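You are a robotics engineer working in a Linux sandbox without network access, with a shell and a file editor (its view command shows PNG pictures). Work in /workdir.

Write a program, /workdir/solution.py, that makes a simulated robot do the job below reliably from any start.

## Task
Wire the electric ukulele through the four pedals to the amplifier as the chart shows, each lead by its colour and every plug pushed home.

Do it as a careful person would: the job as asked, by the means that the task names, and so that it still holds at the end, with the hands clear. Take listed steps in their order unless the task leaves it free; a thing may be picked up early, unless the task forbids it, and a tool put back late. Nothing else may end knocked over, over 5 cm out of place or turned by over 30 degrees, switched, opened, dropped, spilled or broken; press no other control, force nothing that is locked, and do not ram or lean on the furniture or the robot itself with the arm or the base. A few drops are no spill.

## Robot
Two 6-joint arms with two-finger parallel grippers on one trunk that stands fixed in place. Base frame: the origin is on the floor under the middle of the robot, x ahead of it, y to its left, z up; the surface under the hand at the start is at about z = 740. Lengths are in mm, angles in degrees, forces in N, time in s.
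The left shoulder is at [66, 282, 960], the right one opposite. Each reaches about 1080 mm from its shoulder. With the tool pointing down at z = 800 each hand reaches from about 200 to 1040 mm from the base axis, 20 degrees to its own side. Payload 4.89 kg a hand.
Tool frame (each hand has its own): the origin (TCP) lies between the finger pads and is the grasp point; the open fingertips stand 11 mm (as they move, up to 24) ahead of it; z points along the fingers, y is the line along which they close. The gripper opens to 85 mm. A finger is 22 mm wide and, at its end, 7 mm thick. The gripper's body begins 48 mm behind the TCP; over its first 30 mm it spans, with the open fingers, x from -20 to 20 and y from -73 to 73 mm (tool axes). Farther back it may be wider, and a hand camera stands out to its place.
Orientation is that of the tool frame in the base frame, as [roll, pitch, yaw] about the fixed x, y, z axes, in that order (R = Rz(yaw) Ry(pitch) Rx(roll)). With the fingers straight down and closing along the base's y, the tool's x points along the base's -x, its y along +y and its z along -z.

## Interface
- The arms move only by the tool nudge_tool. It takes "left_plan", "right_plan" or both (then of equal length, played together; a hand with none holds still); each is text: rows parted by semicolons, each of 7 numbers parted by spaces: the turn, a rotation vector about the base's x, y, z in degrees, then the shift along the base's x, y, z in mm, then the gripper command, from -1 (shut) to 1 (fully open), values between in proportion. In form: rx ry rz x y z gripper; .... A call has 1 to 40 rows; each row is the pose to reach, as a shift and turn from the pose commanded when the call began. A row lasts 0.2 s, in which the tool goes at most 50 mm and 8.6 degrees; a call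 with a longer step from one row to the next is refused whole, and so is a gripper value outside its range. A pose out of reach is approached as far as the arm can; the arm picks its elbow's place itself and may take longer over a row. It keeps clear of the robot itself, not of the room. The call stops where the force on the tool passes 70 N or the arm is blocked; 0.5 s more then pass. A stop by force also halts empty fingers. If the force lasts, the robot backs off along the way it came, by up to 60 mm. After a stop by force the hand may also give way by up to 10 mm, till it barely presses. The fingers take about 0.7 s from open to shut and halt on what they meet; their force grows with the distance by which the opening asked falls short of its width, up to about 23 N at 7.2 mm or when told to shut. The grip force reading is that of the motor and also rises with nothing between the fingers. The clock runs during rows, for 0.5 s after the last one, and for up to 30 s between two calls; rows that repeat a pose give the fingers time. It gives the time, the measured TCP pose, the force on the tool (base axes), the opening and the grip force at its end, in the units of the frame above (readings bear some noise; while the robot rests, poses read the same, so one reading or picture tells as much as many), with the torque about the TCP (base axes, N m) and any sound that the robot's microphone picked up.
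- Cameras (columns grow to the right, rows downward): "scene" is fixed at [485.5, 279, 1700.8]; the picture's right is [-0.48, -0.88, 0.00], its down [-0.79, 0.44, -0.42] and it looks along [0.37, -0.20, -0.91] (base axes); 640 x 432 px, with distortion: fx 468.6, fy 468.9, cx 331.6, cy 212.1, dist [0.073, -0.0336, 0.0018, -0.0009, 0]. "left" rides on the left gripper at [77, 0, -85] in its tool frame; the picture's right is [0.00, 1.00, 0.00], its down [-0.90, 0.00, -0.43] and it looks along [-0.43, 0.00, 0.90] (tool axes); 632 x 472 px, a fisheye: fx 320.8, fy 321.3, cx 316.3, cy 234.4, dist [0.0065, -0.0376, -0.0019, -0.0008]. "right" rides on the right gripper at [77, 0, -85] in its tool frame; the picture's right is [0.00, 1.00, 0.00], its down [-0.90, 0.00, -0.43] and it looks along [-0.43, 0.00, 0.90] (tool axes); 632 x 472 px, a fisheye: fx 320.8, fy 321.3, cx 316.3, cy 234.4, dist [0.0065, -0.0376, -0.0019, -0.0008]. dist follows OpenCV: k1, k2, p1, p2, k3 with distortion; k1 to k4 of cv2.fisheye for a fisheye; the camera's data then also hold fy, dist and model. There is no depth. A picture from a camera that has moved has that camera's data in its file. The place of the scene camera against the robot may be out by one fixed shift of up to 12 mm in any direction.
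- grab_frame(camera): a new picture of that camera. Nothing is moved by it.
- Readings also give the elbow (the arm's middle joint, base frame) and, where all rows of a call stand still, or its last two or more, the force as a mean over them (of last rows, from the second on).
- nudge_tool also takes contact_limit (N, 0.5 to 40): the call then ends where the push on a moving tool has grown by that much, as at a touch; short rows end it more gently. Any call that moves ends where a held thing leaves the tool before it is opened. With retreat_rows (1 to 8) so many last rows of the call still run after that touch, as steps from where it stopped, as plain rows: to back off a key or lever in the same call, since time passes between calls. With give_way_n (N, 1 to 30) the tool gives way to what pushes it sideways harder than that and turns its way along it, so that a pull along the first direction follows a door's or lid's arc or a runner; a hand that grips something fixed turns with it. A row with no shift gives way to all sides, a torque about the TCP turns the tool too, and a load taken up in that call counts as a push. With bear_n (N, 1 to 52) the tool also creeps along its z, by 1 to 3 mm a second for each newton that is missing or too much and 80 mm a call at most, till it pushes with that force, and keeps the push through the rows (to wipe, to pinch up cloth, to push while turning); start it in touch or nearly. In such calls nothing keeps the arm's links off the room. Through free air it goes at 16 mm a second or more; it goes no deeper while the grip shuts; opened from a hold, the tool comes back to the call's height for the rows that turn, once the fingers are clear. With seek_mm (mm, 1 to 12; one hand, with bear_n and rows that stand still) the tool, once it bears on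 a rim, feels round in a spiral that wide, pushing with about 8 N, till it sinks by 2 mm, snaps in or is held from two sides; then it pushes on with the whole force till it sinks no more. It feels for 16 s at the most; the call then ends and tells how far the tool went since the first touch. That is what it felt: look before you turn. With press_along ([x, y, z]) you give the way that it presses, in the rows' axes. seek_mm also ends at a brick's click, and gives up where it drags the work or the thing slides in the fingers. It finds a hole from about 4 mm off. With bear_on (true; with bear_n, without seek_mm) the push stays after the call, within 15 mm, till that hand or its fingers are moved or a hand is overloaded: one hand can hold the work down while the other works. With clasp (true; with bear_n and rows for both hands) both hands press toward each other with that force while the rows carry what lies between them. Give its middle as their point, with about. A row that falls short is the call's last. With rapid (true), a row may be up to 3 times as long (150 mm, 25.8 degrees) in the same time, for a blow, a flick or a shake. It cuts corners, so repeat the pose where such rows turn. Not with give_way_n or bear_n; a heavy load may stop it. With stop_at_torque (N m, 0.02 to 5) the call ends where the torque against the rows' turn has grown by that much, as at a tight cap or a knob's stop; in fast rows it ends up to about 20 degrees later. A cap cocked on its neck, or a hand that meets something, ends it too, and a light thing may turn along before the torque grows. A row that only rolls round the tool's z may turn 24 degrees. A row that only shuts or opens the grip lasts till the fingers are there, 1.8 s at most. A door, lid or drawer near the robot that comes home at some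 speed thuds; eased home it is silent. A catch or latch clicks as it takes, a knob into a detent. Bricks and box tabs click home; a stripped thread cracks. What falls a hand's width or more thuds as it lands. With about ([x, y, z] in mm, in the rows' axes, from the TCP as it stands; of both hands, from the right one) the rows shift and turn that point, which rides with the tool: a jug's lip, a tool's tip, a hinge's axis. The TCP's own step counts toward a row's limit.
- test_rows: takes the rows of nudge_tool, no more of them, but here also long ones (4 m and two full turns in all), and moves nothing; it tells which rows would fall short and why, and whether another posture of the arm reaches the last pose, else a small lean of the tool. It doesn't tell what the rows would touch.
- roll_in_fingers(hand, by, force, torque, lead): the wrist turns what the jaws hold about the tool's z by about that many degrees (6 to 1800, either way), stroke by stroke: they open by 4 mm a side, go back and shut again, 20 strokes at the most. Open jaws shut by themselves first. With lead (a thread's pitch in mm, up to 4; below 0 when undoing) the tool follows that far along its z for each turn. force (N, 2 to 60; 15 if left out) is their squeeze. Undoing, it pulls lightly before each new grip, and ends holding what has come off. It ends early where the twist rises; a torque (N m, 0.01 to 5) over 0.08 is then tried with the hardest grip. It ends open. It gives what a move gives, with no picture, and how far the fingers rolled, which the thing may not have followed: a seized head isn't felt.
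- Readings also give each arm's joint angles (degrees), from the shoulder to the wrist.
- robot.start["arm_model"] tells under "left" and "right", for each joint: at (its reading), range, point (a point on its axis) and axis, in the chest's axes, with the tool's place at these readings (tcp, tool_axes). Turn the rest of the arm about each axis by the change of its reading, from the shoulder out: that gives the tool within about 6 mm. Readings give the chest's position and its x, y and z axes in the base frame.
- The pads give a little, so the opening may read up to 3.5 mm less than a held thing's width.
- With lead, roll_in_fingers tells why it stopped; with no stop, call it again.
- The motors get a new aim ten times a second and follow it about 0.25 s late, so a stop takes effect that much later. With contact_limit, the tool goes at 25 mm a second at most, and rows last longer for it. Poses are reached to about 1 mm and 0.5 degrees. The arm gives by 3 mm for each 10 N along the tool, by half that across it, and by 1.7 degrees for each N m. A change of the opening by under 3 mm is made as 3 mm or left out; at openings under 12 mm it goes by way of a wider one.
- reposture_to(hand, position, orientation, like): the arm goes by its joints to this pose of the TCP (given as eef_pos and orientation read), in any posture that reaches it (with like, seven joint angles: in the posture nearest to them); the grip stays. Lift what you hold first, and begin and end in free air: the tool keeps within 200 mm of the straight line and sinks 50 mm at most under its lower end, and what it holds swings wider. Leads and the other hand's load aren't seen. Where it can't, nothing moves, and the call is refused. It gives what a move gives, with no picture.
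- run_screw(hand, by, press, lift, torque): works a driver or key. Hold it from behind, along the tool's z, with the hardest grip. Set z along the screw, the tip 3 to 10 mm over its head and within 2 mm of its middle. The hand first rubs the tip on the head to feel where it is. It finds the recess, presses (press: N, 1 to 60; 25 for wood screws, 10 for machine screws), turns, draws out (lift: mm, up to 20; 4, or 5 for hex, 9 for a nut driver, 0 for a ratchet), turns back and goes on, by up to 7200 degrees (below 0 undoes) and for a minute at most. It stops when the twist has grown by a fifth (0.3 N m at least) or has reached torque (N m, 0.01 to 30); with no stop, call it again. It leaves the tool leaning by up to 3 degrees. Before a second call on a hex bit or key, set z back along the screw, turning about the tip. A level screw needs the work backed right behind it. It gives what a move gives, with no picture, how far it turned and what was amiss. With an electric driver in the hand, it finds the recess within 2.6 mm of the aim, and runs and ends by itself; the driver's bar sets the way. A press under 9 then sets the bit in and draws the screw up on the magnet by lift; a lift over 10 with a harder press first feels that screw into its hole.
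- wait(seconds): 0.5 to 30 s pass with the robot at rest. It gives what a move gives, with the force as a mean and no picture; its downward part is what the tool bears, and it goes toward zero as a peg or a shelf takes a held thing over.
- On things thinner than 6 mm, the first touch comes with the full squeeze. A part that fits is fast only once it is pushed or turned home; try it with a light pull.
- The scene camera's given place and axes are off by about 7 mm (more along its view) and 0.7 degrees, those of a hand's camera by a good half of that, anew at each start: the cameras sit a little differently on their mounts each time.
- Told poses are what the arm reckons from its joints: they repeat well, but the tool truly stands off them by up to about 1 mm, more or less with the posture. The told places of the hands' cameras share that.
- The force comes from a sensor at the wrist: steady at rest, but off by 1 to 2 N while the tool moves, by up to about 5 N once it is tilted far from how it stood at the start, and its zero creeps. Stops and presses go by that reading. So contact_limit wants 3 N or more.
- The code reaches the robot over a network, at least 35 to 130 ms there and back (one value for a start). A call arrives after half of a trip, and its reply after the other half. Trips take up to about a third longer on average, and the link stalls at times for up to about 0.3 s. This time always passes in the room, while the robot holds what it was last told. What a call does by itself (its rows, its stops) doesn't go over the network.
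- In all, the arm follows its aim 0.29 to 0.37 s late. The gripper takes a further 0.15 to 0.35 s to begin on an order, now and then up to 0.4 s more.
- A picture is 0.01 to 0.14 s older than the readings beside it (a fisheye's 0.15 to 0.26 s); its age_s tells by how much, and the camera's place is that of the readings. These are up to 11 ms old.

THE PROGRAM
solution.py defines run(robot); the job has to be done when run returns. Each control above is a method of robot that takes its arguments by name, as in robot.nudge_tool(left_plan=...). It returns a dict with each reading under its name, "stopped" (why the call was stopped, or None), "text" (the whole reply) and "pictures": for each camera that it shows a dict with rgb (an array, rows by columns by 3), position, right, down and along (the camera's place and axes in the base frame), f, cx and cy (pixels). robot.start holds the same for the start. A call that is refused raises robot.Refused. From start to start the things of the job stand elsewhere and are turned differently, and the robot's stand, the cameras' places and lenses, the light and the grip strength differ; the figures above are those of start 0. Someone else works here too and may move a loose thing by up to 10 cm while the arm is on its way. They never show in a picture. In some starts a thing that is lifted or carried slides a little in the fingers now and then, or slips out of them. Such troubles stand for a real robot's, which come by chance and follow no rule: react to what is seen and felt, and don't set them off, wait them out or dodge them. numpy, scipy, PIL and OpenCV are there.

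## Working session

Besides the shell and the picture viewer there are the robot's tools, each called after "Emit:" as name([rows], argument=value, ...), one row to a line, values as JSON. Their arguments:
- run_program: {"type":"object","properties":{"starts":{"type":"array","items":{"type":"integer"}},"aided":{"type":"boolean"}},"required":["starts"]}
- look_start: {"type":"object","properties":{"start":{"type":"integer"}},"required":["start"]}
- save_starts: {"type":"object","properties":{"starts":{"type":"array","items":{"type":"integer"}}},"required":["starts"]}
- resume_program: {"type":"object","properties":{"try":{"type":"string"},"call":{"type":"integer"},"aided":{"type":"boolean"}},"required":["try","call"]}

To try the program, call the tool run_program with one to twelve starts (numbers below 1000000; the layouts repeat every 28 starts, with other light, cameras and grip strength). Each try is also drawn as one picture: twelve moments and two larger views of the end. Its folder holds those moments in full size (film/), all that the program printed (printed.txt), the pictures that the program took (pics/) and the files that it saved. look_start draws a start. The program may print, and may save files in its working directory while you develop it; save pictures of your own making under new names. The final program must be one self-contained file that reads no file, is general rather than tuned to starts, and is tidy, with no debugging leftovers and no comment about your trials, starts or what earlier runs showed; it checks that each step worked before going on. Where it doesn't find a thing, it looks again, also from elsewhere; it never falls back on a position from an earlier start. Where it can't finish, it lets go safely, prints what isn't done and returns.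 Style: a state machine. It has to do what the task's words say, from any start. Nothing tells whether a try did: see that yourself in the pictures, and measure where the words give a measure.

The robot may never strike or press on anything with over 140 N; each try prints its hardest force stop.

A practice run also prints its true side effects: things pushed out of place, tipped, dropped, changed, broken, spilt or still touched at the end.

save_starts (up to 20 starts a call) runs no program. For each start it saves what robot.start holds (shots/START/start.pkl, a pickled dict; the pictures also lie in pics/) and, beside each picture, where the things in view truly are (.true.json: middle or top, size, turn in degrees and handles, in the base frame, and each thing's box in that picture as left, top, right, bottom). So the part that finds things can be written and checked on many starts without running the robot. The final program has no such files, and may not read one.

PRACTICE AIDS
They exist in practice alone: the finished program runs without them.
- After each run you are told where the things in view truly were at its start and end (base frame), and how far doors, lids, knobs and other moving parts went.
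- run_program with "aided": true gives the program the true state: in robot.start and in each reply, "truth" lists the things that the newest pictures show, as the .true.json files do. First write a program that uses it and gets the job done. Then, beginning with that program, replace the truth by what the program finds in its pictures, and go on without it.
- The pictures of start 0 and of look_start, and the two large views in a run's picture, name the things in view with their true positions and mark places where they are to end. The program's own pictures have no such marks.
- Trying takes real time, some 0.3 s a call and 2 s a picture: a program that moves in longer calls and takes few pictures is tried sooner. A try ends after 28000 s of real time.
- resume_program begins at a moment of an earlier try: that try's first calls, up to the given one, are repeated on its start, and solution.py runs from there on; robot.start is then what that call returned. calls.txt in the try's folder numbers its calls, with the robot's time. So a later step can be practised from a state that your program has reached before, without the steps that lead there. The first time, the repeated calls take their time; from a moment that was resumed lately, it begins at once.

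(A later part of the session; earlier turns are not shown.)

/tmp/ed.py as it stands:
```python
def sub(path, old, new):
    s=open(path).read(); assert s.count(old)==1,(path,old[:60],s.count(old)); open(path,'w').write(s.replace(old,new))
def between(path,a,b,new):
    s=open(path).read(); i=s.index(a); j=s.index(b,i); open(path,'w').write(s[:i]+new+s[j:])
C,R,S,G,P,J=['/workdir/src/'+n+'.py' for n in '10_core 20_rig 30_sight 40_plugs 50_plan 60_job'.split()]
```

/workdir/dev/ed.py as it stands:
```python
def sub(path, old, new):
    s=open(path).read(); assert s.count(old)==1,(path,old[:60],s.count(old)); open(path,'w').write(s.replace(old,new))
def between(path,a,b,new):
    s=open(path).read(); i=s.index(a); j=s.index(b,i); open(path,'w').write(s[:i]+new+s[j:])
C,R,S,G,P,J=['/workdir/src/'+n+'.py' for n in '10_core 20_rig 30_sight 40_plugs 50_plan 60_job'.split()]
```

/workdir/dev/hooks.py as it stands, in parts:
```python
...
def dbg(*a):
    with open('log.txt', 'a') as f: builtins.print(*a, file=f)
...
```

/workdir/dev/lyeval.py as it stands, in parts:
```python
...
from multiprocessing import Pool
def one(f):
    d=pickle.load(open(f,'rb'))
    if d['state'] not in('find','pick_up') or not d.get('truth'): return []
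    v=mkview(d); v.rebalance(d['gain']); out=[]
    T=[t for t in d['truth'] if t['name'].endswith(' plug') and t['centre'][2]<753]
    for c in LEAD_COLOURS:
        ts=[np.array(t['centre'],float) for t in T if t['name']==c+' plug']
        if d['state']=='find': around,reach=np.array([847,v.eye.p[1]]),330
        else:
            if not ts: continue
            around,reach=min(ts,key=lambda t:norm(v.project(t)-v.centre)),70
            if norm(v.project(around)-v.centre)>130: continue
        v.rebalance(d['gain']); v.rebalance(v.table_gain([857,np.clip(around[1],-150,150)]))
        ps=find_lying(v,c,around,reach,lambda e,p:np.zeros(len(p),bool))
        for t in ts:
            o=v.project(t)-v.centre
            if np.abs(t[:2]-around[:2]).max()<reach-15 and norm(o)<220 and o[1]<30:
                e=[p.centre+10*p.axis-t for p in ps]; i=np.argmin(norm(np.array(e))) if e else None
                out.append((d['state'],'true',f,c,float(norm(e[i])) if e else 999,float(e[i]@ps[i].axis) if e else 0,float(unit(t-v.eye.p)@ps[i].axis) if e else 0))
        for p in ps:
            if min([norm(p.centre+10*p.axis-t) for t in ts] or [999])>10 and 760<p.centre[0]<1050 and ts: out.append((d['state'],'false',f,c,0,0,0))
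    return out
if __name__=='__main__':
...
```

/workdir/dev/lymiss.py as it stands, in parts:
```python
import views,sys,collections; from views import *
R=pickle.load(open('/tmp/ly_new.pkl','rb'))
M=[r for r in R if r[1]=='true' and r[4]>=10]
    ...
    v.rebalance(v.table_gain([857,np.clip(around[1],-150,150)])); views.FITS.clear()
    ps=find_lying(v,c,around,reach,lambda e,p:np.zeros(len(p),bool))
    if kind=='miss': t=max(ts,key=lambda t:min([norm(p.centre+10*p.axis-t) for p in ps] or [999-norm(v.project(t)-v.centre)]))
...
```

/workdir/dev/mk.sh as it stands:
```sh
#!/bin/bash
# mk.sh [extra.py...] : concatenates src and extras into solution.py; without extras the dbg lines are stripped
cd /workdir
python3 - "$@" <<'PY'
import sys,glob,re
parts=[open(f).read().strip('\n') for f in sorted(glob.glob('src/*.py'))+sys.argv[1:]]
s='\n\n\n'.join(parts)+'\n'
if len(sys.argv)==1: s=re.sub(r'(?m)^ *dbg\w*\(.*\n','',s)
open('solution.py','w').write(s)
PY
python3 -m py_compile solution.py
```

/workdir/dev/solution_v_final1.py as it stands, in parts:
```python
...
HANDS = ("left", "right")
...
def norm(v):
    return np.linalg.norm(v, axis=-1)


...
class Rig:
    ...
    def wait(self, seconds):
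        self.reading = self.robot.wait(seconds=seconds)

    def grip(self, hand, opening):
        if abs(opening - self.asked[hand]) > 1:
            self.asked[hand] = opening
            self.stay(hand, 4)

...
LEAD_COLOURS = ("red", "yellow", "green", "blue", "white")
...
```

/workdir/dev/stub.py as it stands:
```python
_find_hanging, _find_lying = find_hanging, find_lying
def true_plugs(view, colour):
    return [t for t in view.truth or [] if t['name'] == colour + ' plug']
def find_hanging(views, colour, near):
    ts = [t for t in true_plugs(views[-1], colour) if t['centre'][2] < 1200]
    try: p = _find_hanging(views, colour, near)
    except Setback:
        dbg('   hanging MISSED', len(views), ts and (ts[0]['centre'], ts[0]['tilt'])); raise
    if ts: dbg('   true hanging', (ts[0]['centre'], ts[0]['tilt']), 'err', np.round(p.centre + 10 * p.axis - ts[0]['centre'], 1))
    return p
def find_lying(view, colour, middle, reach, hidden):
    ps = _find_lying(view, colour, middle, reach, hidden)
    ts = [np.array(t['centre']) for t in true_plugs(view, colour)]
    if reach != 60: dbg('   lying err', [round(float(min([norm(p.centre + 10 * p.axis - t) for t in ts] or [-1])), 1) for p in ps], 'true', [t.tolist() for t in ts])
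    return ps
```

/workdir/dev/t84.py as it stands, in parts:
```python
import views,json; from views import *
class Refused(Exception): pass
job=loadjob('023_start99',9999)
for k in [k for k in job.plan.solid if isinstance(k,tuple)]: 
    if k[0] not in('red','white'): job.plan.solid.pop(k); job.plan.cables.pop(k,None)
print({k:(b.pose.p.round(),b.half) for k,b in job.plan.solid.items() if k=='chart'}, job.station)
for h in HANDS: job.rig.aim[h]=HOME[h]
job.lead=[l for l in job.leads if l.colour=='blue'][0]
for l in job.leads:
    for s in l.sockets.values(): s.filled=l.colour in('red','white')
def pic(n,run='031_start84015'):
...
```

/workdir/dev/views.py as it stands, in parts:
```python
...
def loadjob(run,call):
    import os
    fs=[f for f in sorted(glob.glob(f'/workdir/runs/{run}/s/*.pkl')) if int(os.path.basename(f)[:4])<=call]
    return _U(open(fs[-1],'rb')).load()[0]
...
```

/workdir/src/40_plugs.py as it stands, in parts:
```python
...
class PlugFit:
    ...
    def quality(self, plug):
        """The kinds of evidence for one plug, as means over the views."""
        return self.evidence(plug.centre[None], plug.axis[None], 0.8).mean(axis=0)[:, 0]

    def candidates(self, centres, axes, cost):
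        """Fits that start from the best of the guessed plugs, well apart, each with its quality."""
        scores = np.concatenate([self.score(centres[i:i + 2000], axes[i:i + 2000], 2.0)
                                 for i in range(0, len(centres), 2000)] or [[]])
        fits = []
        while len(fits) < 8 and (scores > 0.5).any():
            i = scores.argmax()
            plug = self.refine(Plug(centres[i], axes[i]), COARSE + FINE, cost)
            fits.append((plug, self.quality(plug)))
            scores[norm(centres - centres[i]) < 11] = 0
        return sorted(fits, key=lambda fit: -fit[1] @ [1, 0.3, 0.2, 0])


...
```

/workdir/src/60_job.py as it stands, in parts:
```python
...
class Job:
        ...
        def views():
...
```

View /tmp/a.png

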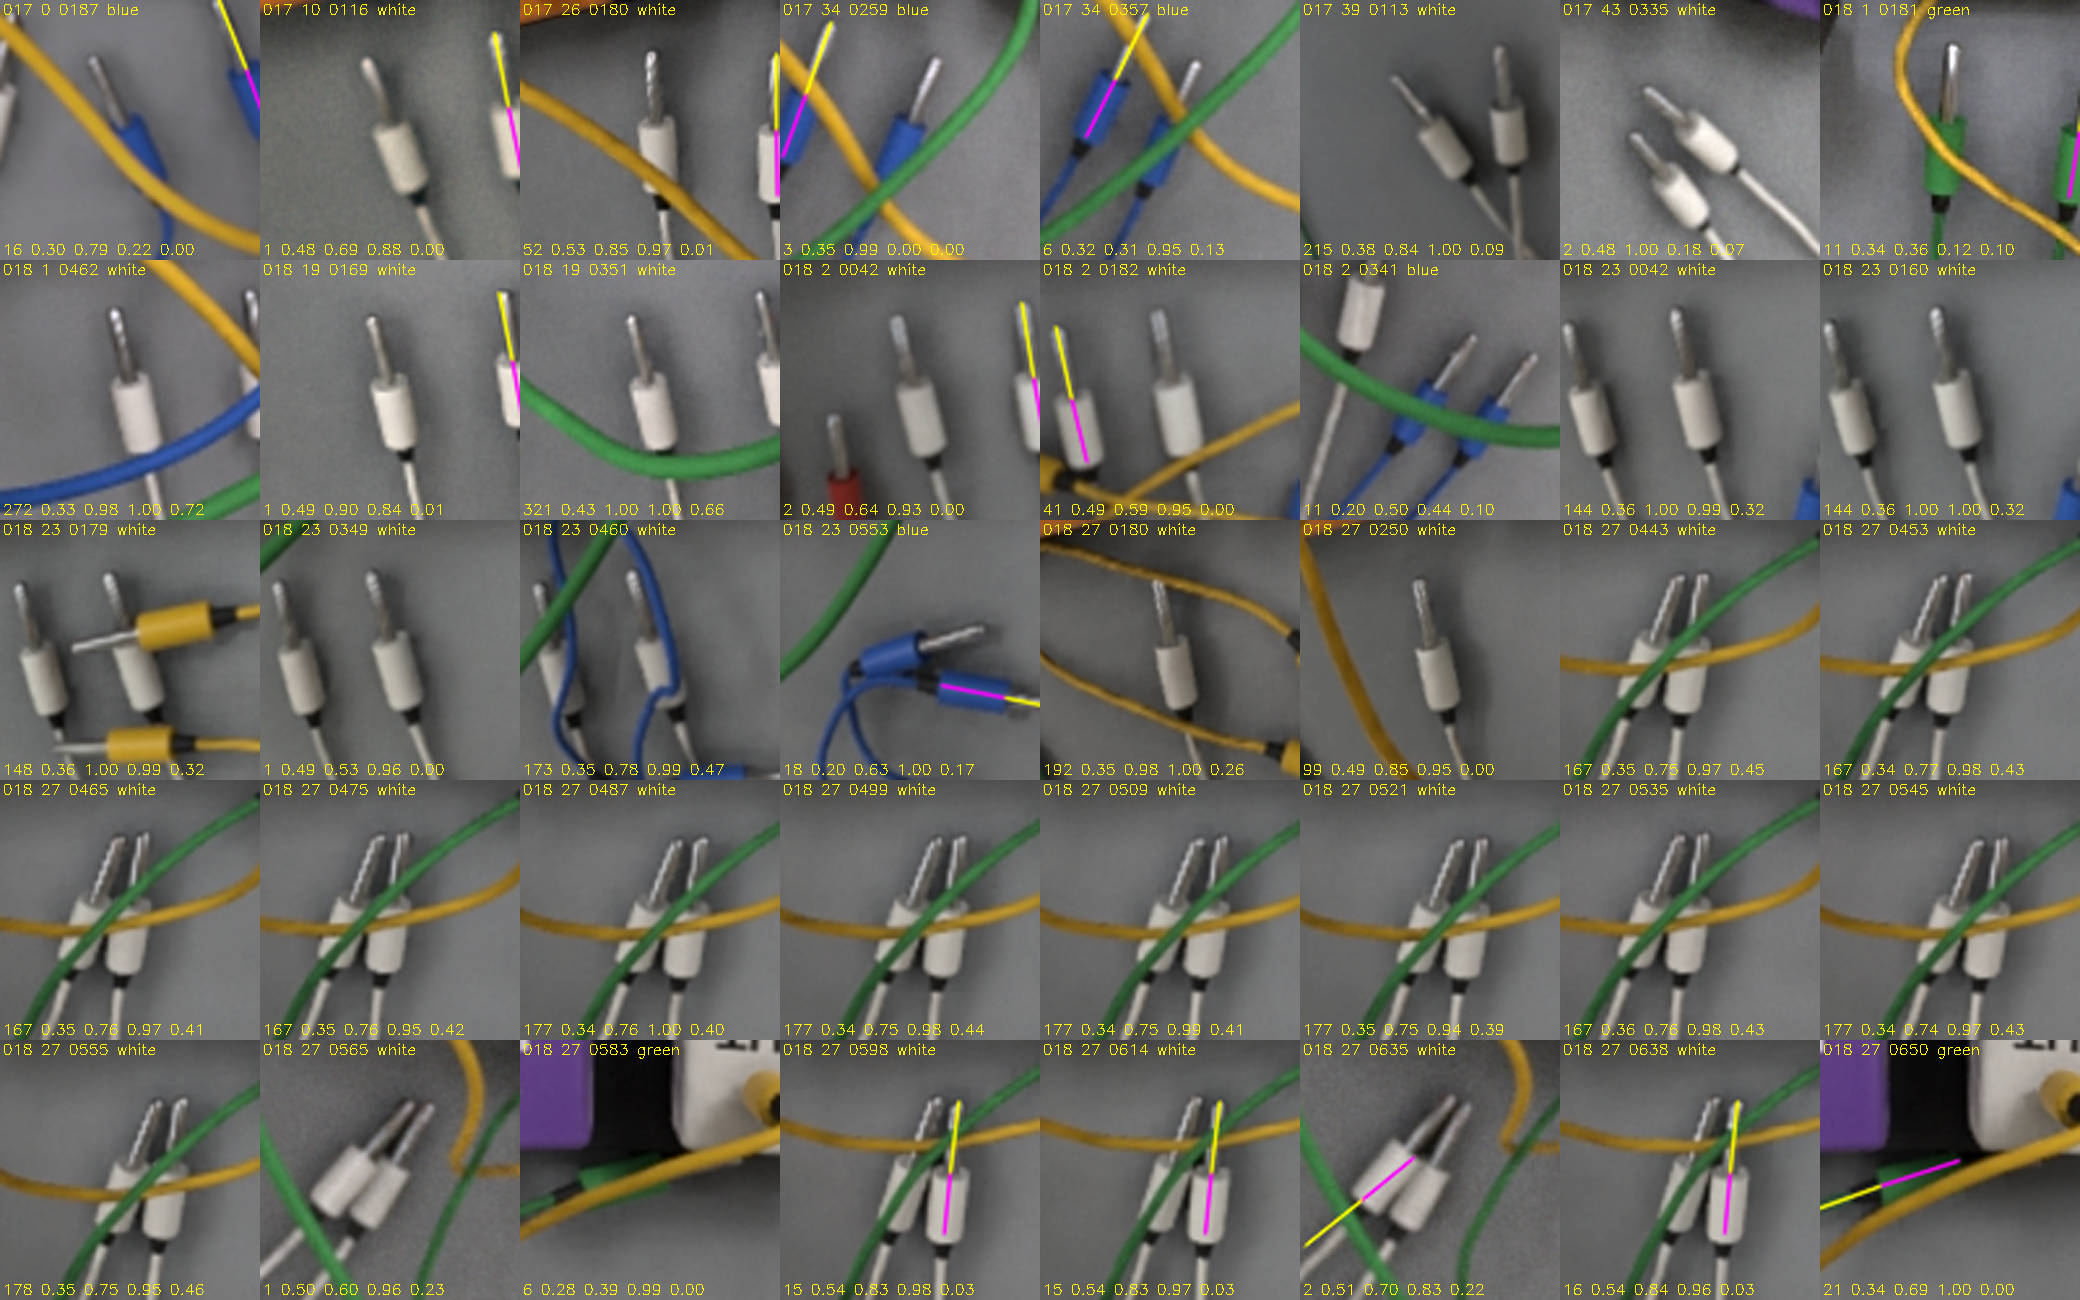

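View /tmp/b.png

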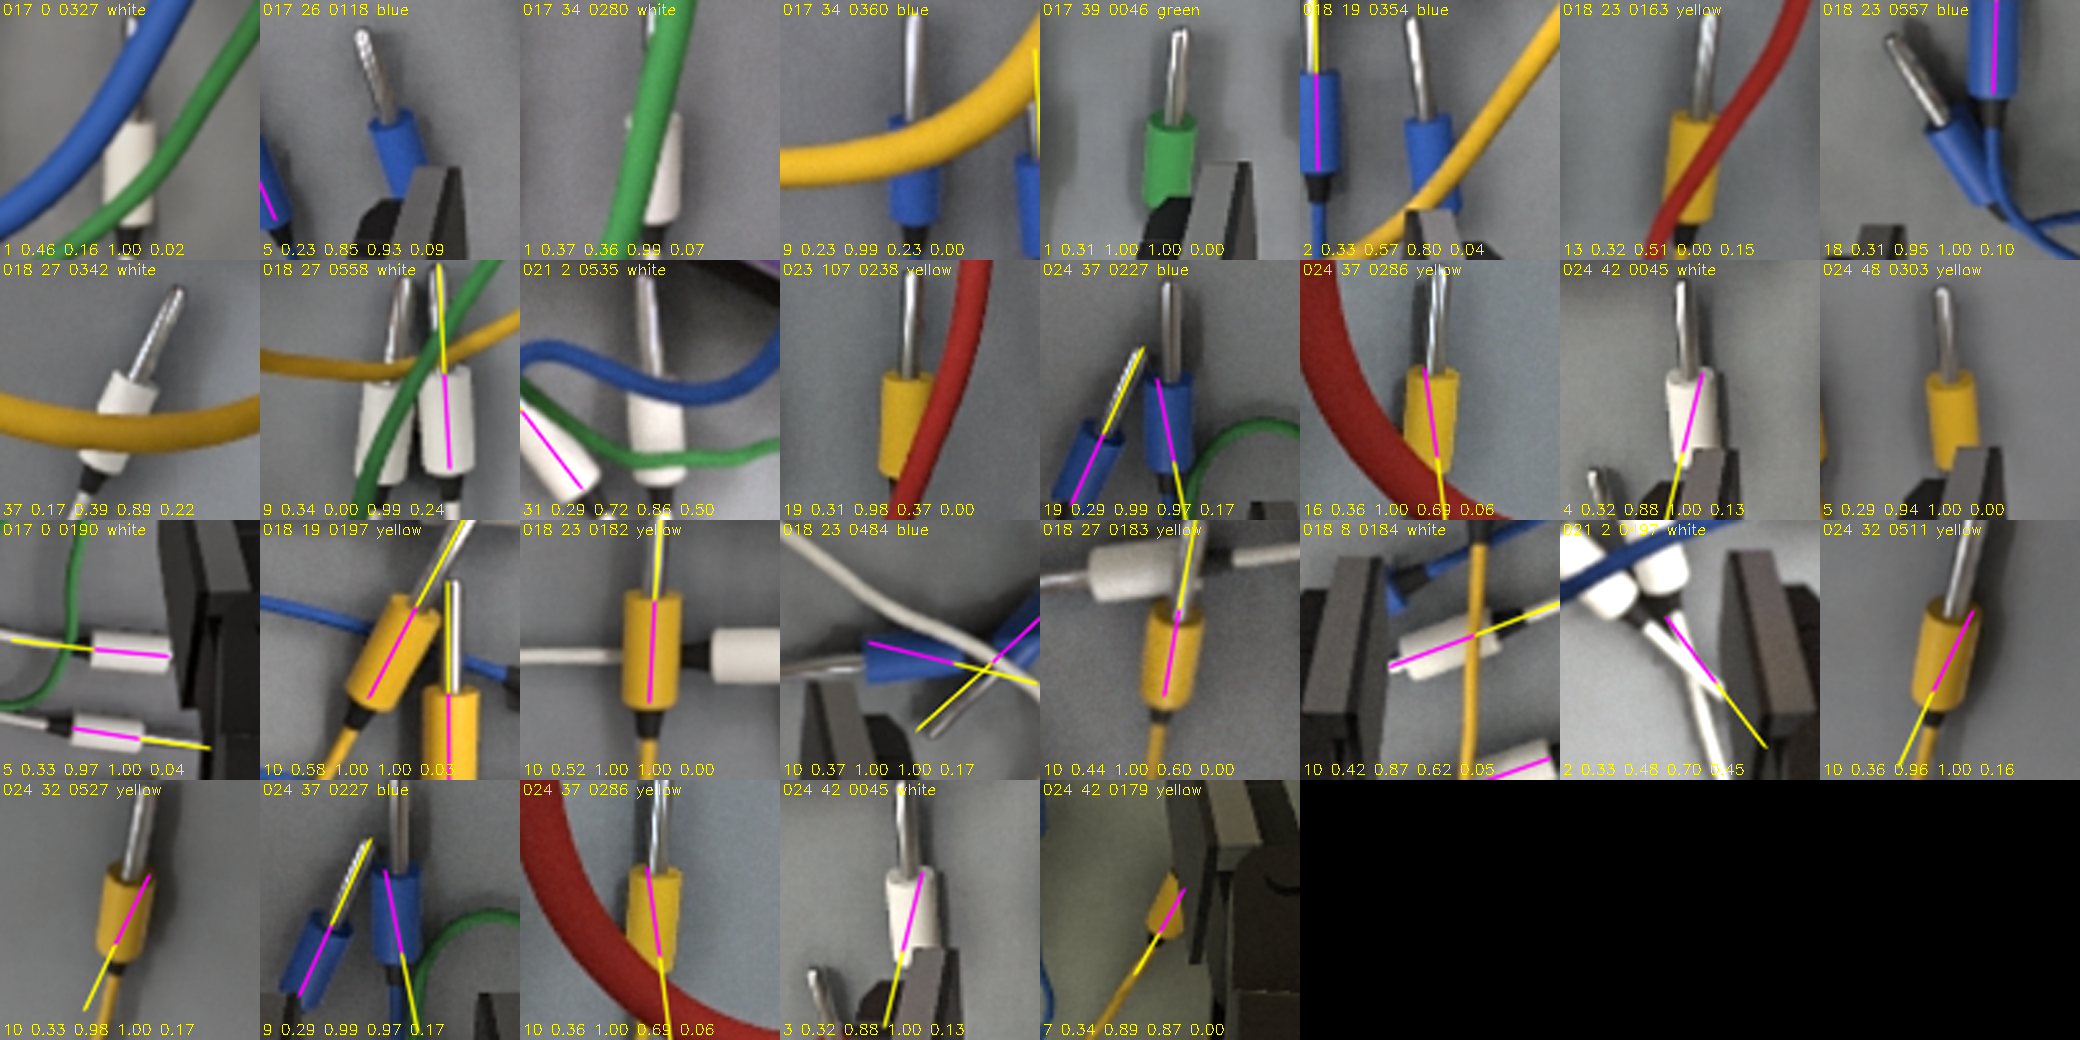

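```bash
cd /workdir && cat > /tmp/e.py <<'E'
from ed import *
sub('/workdir/dev/lyeval.py',"def one(f):\n","""class Refused(Exception): pass
views.Refused=Refused
JOBS={}
def hid(f):
    run=f.split('/')[3]
    if run not in JOBS: JOBS[run]=loadjob(run,9999).plan.hidden
    return JOBS[run]
def one(f):
""")
sub('/workdir/dev/lyeval.py',"lambda e,p:np.zeros(len(p),bool)","hid(f)")
sub('/workdir/dev/lyeval.py',"        for p in ps:\n","        for p in ps:\n            if any(norm(p.centre+10*p.axis-np.array(t['centre']))<12 for t in d['truth'] if t['name']==c+' plug'): continue\n")
sub('/workdir/dev/lymiss.py',"lambda e,p:np.zeros(len(p),bool)","hid(r[2])")
sub('/workdir/dev/lymiss.py',"R=pickle","from lyeval import hid,Refused\nR=pickle")
E
dev/py /tmp/e.py; export OMP_NUM_THREADS=1; time dev/py lyeval.py mid
```

```text
find 1041 found 923 err [1.3 2.8 6.3 7.8] along [-5.2 -3.1 -1.1  0.3  1.6  3.   3.6] false 46
pick_up 435 found 419 err [1.1 2.  2.8 4.1] along [-3.6 -1.9 -0.7  0.2  1.4  2.2  2.7] false 10
real	5m38.967s
user	11m0.619s
sys	0m7.965s
```

```bash
cd /workdir && cat > /tmp/e.py <<'E'
from ed import *
sub(G,'''well apart, each with its quality."""''','''apart or opposed, each with its quality."""''')
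sub(G,'while len(fits) < 8 and','while len(fits) < 12 and')
sub(G,'scores[norm(centres - centres[i]) < 11] = 0','scores[(norm(centres - centres[i]) < 11) & (axes @ axes[i] > 0)] = 0')
E
dev/py /tmp/e.py; export OMP_NUM_THREADS=1; time dev/py lyeval.py new
```

```text
find 1041 found 936 err [1.3 2.7 6.4 7.8] along [-5.2 -3.2 -1.1  0.3  1.6  2.9  3.6] false 43
pick_up 435 found 421 err [1.1 2.  3.9 6.2] along [-3.6 -1.9 -0.7  0.2  1.4  2.4  4.4] false 9
real	8m7.256s
user	15m55.722s
sys	0m5.450s
```

```bash
cd /workdir && export OMP_NUM_THREADS=1; dev/py lymiss.py find miss /tmp/a.png; dev/py lymiss.py find false /tmp/b.png >/dev/null;  dev/py lymiss.py pick_up false /tmp/c.png > /dev/null; python3 -c "
import cv2,numpy as np
b,c=cv2.imread('/tmp/b.png'),cv2.imread('/tmp/c.png'); cv2.imwrite('/tmp/b.png',np.vstack([b,c]))"
```

```text
Counter({('find', 'white'): 74, ('find', 'blue'): 14, ('find', 'green'): 10, ('find', 'yellow'): 7, ('pick_up', 'white'): 6, ('pick_up', 'yellow'): 4, ('pick_up', 'blue'): 3, ('pick_up', 'green'): 1})
Counter({('find', 'white'): 34, ('find', 'yellow'): 6, ('pick_up', 'white'): 5, ('pick_up', 'blue'): 3, ('find', 'blue'): 2, ('find', 'green'): 1, ('pick_up', 'yellow'): 1})
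```

View /tmp/b.png

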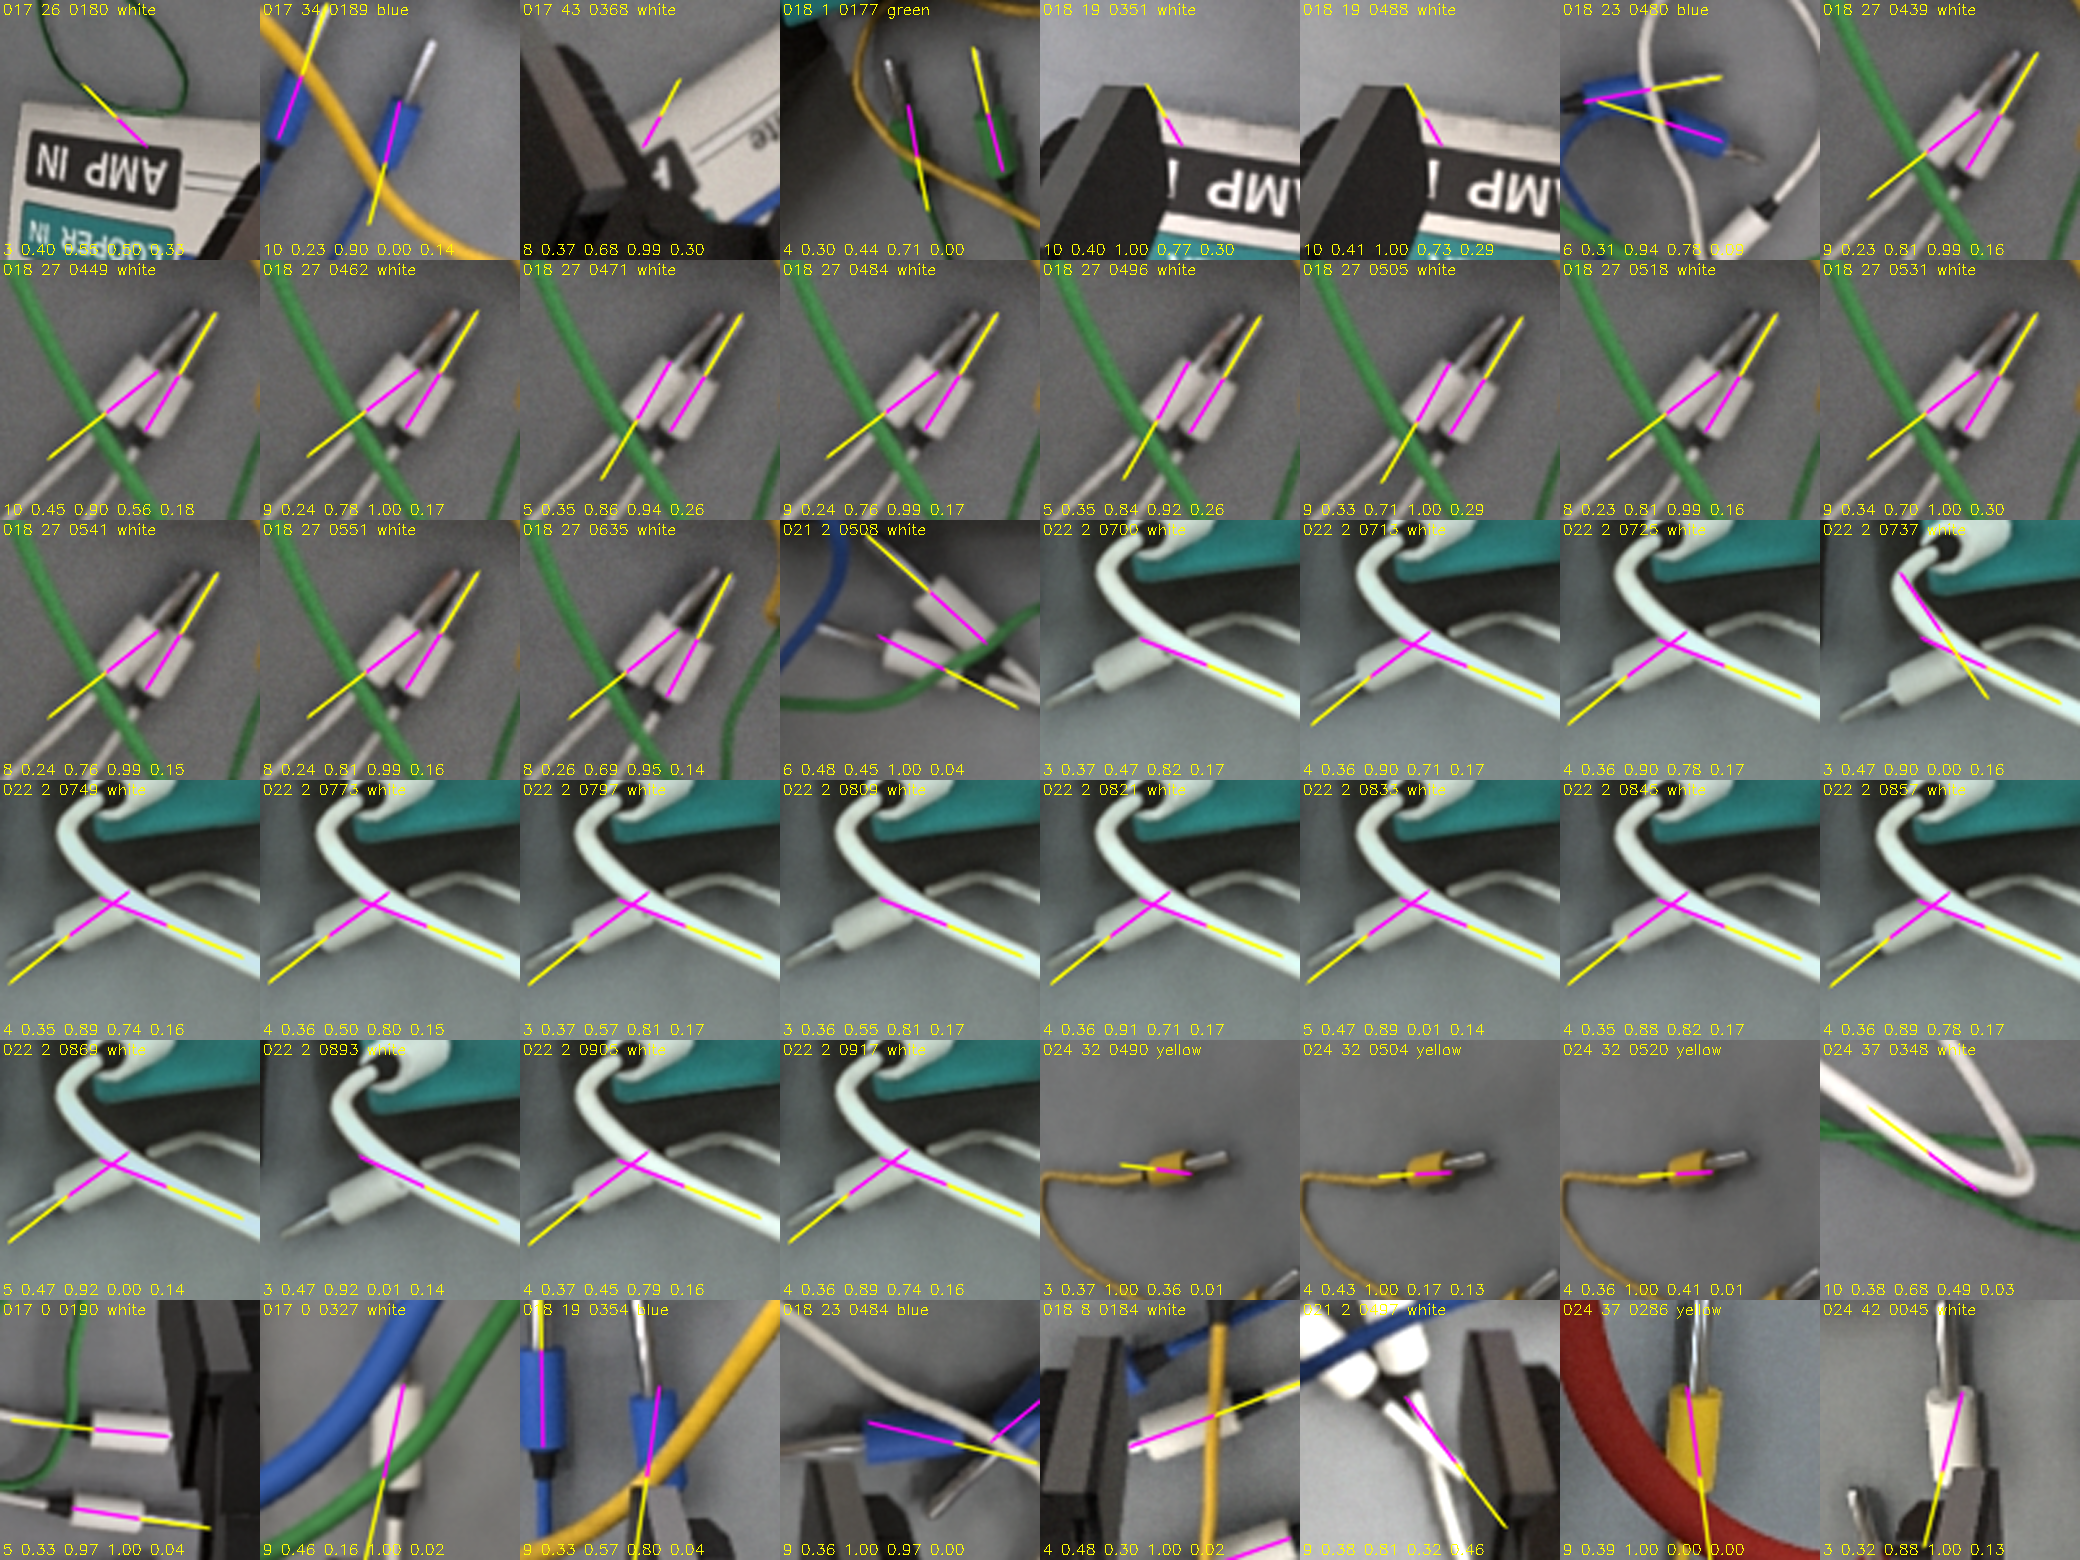

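```bash
cd /workdir && cat > dev/inject3.py <<'E'
SEEN = {}; RND = []
def AT(job, name):
    if not job.lead: return
    rig = job.rig
    if not RND:
        RND.append(np.random.default_rng(int(abs(rig.robot.start['left_eef_pos'][0] * 10 + rig.robot.start['right_eef_pos'][1] * 1000)))); r = RND[0]
        RND.append(dict(zip(LEAD_COLOURS, r.permutation([1, 2, 1, 2, 0]))))
    c = job.lead.colour; k = (c, name); SEEN[k] = n = SEEN.get(k, 0) + 1
    if name == 'take' and n == RND[1][c]:
        h = [h for h in HANDS if job.held[h]][0]
        dbg('INJECT slip', c, h, name, rig.aim[h].p.round()); rig.grip(h, 24); rig.wait(1); rig.grip(h, 0)
        return job.decide
E
dev/mk.sh dev/hooks.py dev/stub.py dev/inject3.py
```

```text
(no output)
```

Emit:
run_program(starts=[500,505,510,515,520,525], aided=true)

```text
start 500: the program ran to its end; ended at 2482 s after 885 calls; force stops 0; side effects: none; picture: runs/033_start500/film.png
truly, at the start (base frame, mm): red lead middle [929.0, -220.0, 743.0]; red plug middle [820.0, -180.0, 747.0], turned -101.0 degrees; red plug middle [810.0, -229.0, 747.0], turned -101.0 degrees; yellow lead middle [968.0, 88.0, 743.0]; yellow plug middle [856.0, 125.0, 747.0], turned -96.0 degrees; yellow plug middle [851.0, 75.0, 747.0], turned -96.0 degrees; green lead middle [1015.0, -298.0, 743.0]; green plug middle [908.0, -249.0, 747.0], turned -103.0 degrees; green plug middle [897.0, -297.0, 747.0], turned -103.0 degrees; blue lead middle [936.0, -7.0, 743.0]; blue plug middle [824.0, 28.0, 747.0], turned -95.0 degrees; blue plug middle [820.0, -22.0, 747.0], turned -95.0 degrees; white lead middle [926.0, -117.0, 743.0]; white plug middle [819.0, -68.0, 747.0], turned -102.0 degrees; white plug middle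 [808.0, -117.0, 747.0], turned -102.0 degrees; electric ukulele middle [934.0, 332.0, 763.0], turned -172.0 degrees
truly, at the end (base frame, mm): red lead middle [756.0, 165.0, 832.0]; red plug middle [713.0, 133.0, 796.0], turned 68.0 degrees; red plug middle [729.0, 249.0, 782.0], turned 128.0 degrees; yellow lead middle [855.0, -40.0, 743.0]; yellow plug middle [1000.0, -52.0, 747.0], turned 96.0 degrees; yellow plug middle [900.0, 35.0, 747.0], turned 72.0 degrees; green lead middle [753.0, -100.0, 863.0]; green plug middle [713.0, -183.0, 796.0], turned 103.0 degrees; green plug middle [713.0, 3.0, 796.0], turned -51.0 degrees; blue lead middle [675.0, -154.0, 847.0]; blue plug middle [713.0, -53.0, 796.0], turned 34.0 degrees; blue plug middle [713.0, -257.0, 796.0], turned 179.0 degrees; white lead middle [692.0, -346.0, 919.0]; white plug middle [713.0, -313.0, 796.0], turned -71.0 degrees; white plug middle [697.0, -431.0, 844.0], turned 53.0 degrees; practice amplifier middle [685.0, -477.0, 795.0], turned -61.0 degrees
[321] pick_up: the left hand has missed the yellow plug
[335] pick_up: something is in the way of the left hand's fingers
[351] pick_up: something is in the way of the left hand's fingers
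[471] pick_up: something is in the way of the left hand's fingers
[485] pick_up: the left hand has missed the yellow plug
[509] pick_up: the left hand has missed the yellow plug
[529] pick_up: something is in the way of the left hand's fingers
[548] pick_up: something is in the way of the left hand's fingers
[568] pick_up: something is in the way of the left hand's fingers
[589] pick_up: the left hand has missed the yellow plug
[611] pick_up: something is in the way of the left hand's fingers
[631] pick_up: something is in the way of the left hand's fingers
[666] take: the yellow plug does not hang still
[676] take: the hanging yellow plug is not seen
[686] take: the hanging yellow plug is not seen
[704] find: no yellow plug is seen where a hand can take it
[716] find: no yellow plug is seen where a hand can take it
[728] find: no yellow plug is seen where a hand can take it
[740] find: no yellow plug is seen where a hand can take it
[752] find: no yellow plug is seen where a hand can take it
[764] find: no yellow plug is seen where a hand can take it
[776] find: no yellow plug is seen where a hand can take it
[788] find: no yellow plug is seen where a hand can take it
[800] find: no yellow plug is seen where a hand can take it
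[812] find: no yellow plug is seen where a hand can take it
[824] find: no yellow plug is seen where a hand can take it
[836] find: no yellow plug is seen where a hand can take it
[848] find: no yellow plug is seen where a hand can take it
[860] find: no yellow plug is seen where a hand can take it
[872] find: no yellow plug is seen where a hand can take it
[884] find: no yellow plug is seen where a hand can take it
[885] Not done: these leads are not home at both ends: yellow
[885] END time 2481.8 real 2468

start 505: the program ran to its end; ended at 1345 s after 500 calls; force stops 0; side effects: none; picture: runs/033_start505/film.png
truly, at the start (base frame, mm): red lead middle [972.0, 21.0, 743.0]; red plug middle [854.0, 29.0, 747.0], turned -82.0 degrees; red plug middle [862.0, -20.0, 747.0], turned -82.0 degrees; yellow lead middle [982.0, 336.0, 743.0]; yellow plug middle [865.0, 327.0, 747.0], turned -73.0 degrees; yellow plug middle [879.0, 279.0, 747.0], turned -73.0 degrees; green lead middle [919.0, -108.0, 743.0]; green plug middle [806.0, -75.0, 747.0], turned -94.0 degrees; green plug middle [803.0, -125.0, 747.0], turned -94.0 degrees; blue lead middle [933.0, 235.0, 743.0]; blue plug middle [816.0, 229.0, 747.0], turned -75.0 degrees; blue plug middle [829.0, 181.0, 747.0], turned -75.0 degrees; white lead middle [930.0, 125.0, 743.0]; white plug middle [812.0, 135.0, 747.0], turned -83.0 degrees; white plug middle [819.0, 86.0, 747.0], turned -83.0 degrees; practice amplifier middle [735.0, -241.0, 795.0], turned -65.0 degrees
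truly, at the end (base frame, mm): red lead middle [687.0, 382.0, 897.0]; red plug middle [705.0, 437.0, 782.0], turned 30.0 degrees; red plug middle [713.0, 333.0, 796.0], turned -130.0 degrees; yellow lead middle [670.0, 176.0, 853.0]; yellow plug middle [713.0, 73.0, 796.0], turned -40.0 degrees; yellow plug middle [713.0, 277.0, 796.0], turned 159.0 degrees; green lead middle [756.0, 113.0, 857.0]; green plug middle [713.0, 203.0, 796.0], turned -142.0 degrees; green plug middle [713.0, 17.0, 796.0], turned 51.0 degrees; blue lead middle [669.0, 45.0, 841.0]; blue plug middle [713.0, -57.0, 796.0], turned 24.0 degrees; blue plug middle [713.0, 147.0, 796.0], turned -143.0 degrees; white lead middle [690.0, -145.0, 916.0]; white plug middle [750.0, -196.0, 844.0], turned 38.0 degrees; white plug middle [713.0, -113.0, 796.0], turned -145.0 degrees; practice amplifier middle [735.0, -241.0, 795.0], turned -65.0 degrees
[500] All leads are wired.
[500] END time 1345.4 real 1538

start 510: the program ran to its end; ended at 1417 s after 529 calls; force stops 0; side effects: none; picture: runs/033_start510/film.png
truly, at the start (base frame, mm): red lead middle [949.0, -163.0, 745.0]; red plug middle [832.0, -174.0, 747.0], turned -75.0 degrees; red plug middle [845.0, -220.0, 747.0], turned -69.0 degrees; yellow lead middle [927.0, 127.0, 743.0]; yellow plug middle [810.0, 136.0, 747.0], turned -82.0 degrees; yellow plug middle [816.0, 87.0, 747.0], turned -82.0 degrees; green lead middle [913.0, -298.0, 743.0]; green plug middle [799.0, -268.0, 747.0], turned -93.0 degrees; green plug middle [796.0, -318.0, 747.0], turned -93.0 degrees; blue lead middle [920.0, 2.0, 743.0]; blue plug middle [809.0, 43.0, 747.0], turned -98.0 degrees; blue plug middle [803.0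, -7.0, 747.0], turned -98.0 degrees; white lead middle [909.0, -158.0, 743.0]; white plug middle [826.0, -75.0, 747.0], turned -118.0 degrees; white plug middle [798.0, -117.0, 747.0], turned -124.0 degrees; practice amplifier middle [743.0, -440.0, 795.0], turned -70.0 degrees
truly, at the end (base frame, mm): red lead middle [736.0, 184.0, 879.0]; red plug middle [713.0, 133.0, 796.0], turned -177.0 degrees; red plug middle [676.0, 236.0, 782.0], turned -75.0 degrees; yellow lead middle [740.0, -16.0, 877.0]; yellow plug middle [713.0, -127.0, 796.0], turned -123.0 degrees; yellow plug middle [713.0, 77.0, 796.0], turned 60.0 degrees; green lead middle [755.0, -92.0, 874.0]; green plug middle [713.0, -183.0, 796.0], turned 117.0 degrees; green plug middle [713.0, 3.0, 796.0], turned -1.0 degrees; blue lead middle [667.0, -157.0, 846.0]; blue plug middle [713.0, -257.0, 796.0], turned 37.0 degrees; blue plug middle [713.0, -53.0, 796.0], turned -165.0 degrees; white lead middle [773.0, -350.0, 851.0]; white plug middle [762.0, -397.0, 844.0], turned 41.0 degrees; white plug middle [713.0, -313.0, 796.0], turned 141.0 degrees; practice amplifier middle [743.0, -440.0, 795.0], turned -70.0 degrees
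[267] pick_up: something is in the way of the left hand's fingers
[529] All leads are wired.
[529] END time 1417.0 real 1595

start 515: the program ran to its end; ended at 1327 s after 491 calls; force stops 0; side effects: none; picture: runs/033_start515/film.png
truly, at the start (base frame, mm): red lead middle [922.0, -143.0, 743.0]; red plug middle [805.0, -123.0, 747.0], turned -87.0 degrees; red plug middle [808.0, -173.0, 747.0], turned -87.0 degrees; yellow lead middle [952.0, 192.0, 743.0]; yellow plug middle [836.0, 214.0, 747.0], turned -88.0 degrees; yellow plug middle [838.0, 164.0, 747.0], turned -88.0 degrees; green lead middle [951.0, -255.0, 743.0]; green plug middle [838.0, -219.0, 747.0], turned -96.0 degrees; green plug middle [833.0, -269.0, 747.0], turned -96.0 degrees; blue lead middle [914.0, 34.0, 743.0]; blue plug middle [818.0, 104.0, 747.0], turned -114.0 degrees; blue plug middle [799.0, 57.0, 747.0], turned -114.0 degrees; white lead middle [970.0, -69.0, 746.0]; white plug middle [855.0, -54.0, 747.0], turned 79.0 degrees; white plug middle [865.0, -102.0, 748.0], turned 114.0 degrees; practice amplifier middle [715.0, -407.0, 795.0], turned -80.0 degrees
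truly, at the end (base frame, mm): red lead middle [694.0, 242.0, 898.0]; red plug middle [709.0, 296.0, 782.0], turned -55.0 degrees; red plug middle [713.0, 183.0, 796.0], turned 159.0 degrees; yellow lead middle [677.0, 20.0, 849.0]; yellow plug middle [713.0, 127.0, 796.0], turned 73.0 degrees; yellow plug middle [713.0, -77.0, 796.0], turned -120.0 degrees; green lead middle [757.0, -43.0, 867.0]; green plug middle [713.0, -133.0, 796.0], turned 107.0 degrees; green plug middle [713.0, 53.0, 796.0], turned -1.0 degrees; blue lead middle [750.0, -115.0, 854.0]; blue plug middle [713.0, -207.0, 796.0], turned 129.0 degrees; blue plug middle [713.0, -3.0, 796.0], turned -55.0 degrees; white lead middle [689.0, -303.0, 913.0]; white plug middle [713.0, -263.0, 796.0], turned -92.0 degrees; white plug middle [741.0, -368.0, 844.0], turned 168.0 degrees; practice amplifier middle [715.0, -407.0, 795.0], turned -80.0 degrees
[491] All leads are wired.
[491] END time 1326.5 real 1485

start 520: the program ran to its end; ended at 2367 s after 905 calls; force stops 1, the hardest at 94 N; side effects: red patch was torn off its end; picture: runs/033_start520/film.png
truly, at the start (base frame, mm): red lead middle [936.0, -161.0, 743.0]; red plug middle [819.0, -169.0, 747.0], turned -74.0 degrees; red plug middle [833.0, -217.0, 747.0], turned -74.0 degrees; yellow lead middle [997.0, 103.0, 743.0]; yellow plug middle [884.0, 136.0, 747.0], turned -97.0 degrees; yellow plug middle [880.0, 87.0, 747.0], turned -92.0 degrees; green lead middle [996.0, -291.0, 743.0]; green plug middle [881.0, -264.0, 747.0], turned -91.0 degrees; green plug middle [880.0, -314.0, 747.0], turned -91.0 degrees; blue lead middle [933.0, 40.0, 743.0]; blue plug middle [816.0, 34.0, 747.0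], turned -75.0 degrees; blue plug middle [829.0, -14.0, 747.0], turned -75.0 degrees; white lead middle [943.0, -64.0, 743.0]; white plug middle [825.0, -70.0, 747.0], turned -75.0 degrees; white plug middle [838.0, -118.0, 747.0], turned -75.0 degrees; practice amplifier middle [691.0, -447.0, 795.0], turned -83.0 degrees
truly, at the end (base frame, mm): red lead middle [935.0, 86.0, 748.0]; red plug middle [838.0, 190.0, 747.0], turned -102.0 degrees; red plug middle [988.0, 210.0, 747.0], turned 151.0 degrees; yellow lead middle [749.0, -24.0, 838.0]; yellow plug middle [713.0, 77.0, 796.0], turned -155.0 degrees; yellow plug middle [713.0, -127.0, 796.0], turned 61.0 degrees; green lead middle [689.0, -84.0, 889.0]; green plug middle [713.0, 3.0, 796.0], turned -11.0 degrees; green plug middle [713.0, -183.0, 796.0], turned 114.0 degrees; blue lead middle [694.0, -171.0, 854.0]; blue plug middle [713.0, -53.0, 796.0], turned 148.0 degrees; blue plug middle [713.0, -257.0, 796.0], turned -160.0 degrees; white lead middle [696.0, -338.0, 921.0]; white plug middle [713.0, -313.0, 796.0], turned -56.0 degrees; white plug middle [720.0, -409.0, 844.0], turned 168.0 degrees; practice amplifier middle [691.0, -447.0, 795.0], turned -83.0 degrees
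[237] insert: the right hand is caught on a cable
[262] find: stopped in row 4 (right hand): the force on the tool passed its limit at 94 N (the readings are from after the stop); the commanded pose is now the measured one
[530] take: the hanging red plug is not seen
[542] take: the hanging red plug is not seen
[552] take: the hanging red plug is not seen
[595] take: the hanging red plug is not seen
[609] take: the hanging red plug is not seen
[621] take: the hanging red plug is not seen
[640] find: no red plug is seen where a hand can take it
[652] find: no red plug is seen where a hand can take it
[664] find: no red plug is seen where a hand can take it
[676] find: no red plug is seen where a hand can take it
[688] find: no red plug is seen where a hand can take it
[700] find: no red plug is seen where a hand can take it
[712] find: no red plug is seen where a hand can take it
[724] find: no red plug is seen where a hand can take it
[736] find: no red plug is seen where a hand can take it
[748] find: no red plug is seen where a hand can take it
[760] find: no red plug is seen where a hand can take it
[772] find: no red plug is seen where a hand can take it
[784] find: no red plug is seen where a hand can take it
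[796] find: no red plug is seen where a hand can take it
[808] find: no red plug is seen where a hand can take it
[820] find: no red plug is seen where a hand can take it
[832] find: no red plug is seen where a hand can take it
[844] find: no red plug is seen where a hand can take it
[856] find: no red plug is seen where a hand can take it
[868] find: no red plug is seen where a hand can take it
[880] find: no red plug is seen where a hand can take it
[892] find: no red plug is seen where a hand can take it
[904] find: no red plug is seen where a hand can take it
[905] Not done: these leads are not home at both ends: red
[905] END time 2366.5 real 2511

start 525: the program ran to its end; ended at 1762 s after 626 calls; force stops 0; side effects: none; picture: runs/033_start525/film.png
truly, at the start (base frame, mm): red lead middle [961.0, -69.0, 743.0]; red plug middle [843.0, -66.0, 747.0], turned -79.0 degrees; red plug middle [852.0, -115.0, 747.0], turned -79.0 degrees; yellow lead middle [969.0, 238.0, 743.0]; yellow plug middle [851.0, 247.0, 747.0], turned -82.0 degrees; yellow plug middle [859.0, 197.0, 747.0], turned -82.0 degrees; green lead middle [922.0, -222.0, 743.0]; green plug middle [813.0, -176.0, 747.0], turned -101.0 degrees; green plug middle [804.0, -225.0, 747.0], turned -101.0 degrees; blue lead middle [971.0, 82.0, 744.0]; blue plug middle [866.0, 138.0, 747.0], turned -106.0 degrees; blue plug middle [853.0, 88.0, 747.0], turned -104.0 degrees; white lead middle [926.0, 47.0, 743.0]; white plug middle [807.0, 31.0, 747.0], turned -70.0 degrees; white plug middle [828.0, -15.0, 747.0], turned -75.0 degrees; electric ukulele middle [882.0, 413.0, 763.0], turned -175.0 degrees
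truly, at the end (base frame, mm): red lead middle [665.0, 284.0, 893.0]; red plug middle [673.0, 341.0, 782.0], turned -55.0 degrees; red plug middle [713.0, 233.0, 796.0], turned 157.0 degrees; yellow lead middle [680.0, 74.0, 841.0]; yellow plug middle [713.0, -27.0, 796.0], turned -104.0 degrees; yellow plug middle [713.0, 177.0, 796.0], turned 172.0 degrees; green lead middle [666.0, 6.0, 831.0]; green plug middle [713.0, -83.0, 796.0], turned 52.0 degrees; green plug middle [713.0, 103.0, 796.0], turned -123.0 degrees; blue lead middle [695.0, -51.0, 888.0]; blue plug middle [713.0, -157.0, 796.0], turned -76.0 degrees; blue plug middle [713.0, 47.0, 796.0], turned 164.0 degrees; white lead middle [787.0, -264.0, 872.0]; white plug middle [760.0, -322.0, 844.0], turned 142.0 degrees; white plug middle [713.0, -213.0, 796.0], turned -54.0 degrees; practice amplifier middle [722.0, -350.0, 795.0], turned -100.0 degrees
[92] pick_up: something is in the way of the right hand's fingers
[105] pick_up: something is in the way of the right hand's fingers
[119] pick_up: something is in the way of the left hand's fingers
[240] pick_up: something is in the way of the left hand's fingers
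[253] pick_up: something is in the way of the left hand's fingers
[266] pick_up: something is in the way of the right hand's fingers
[299] pick_up: something is in the way of the left hand's fingers
[313] pick_up: something is in the way of the left hand's fingers
[626] All leads are wired.
[626] END time 1762.1 real 1806
```

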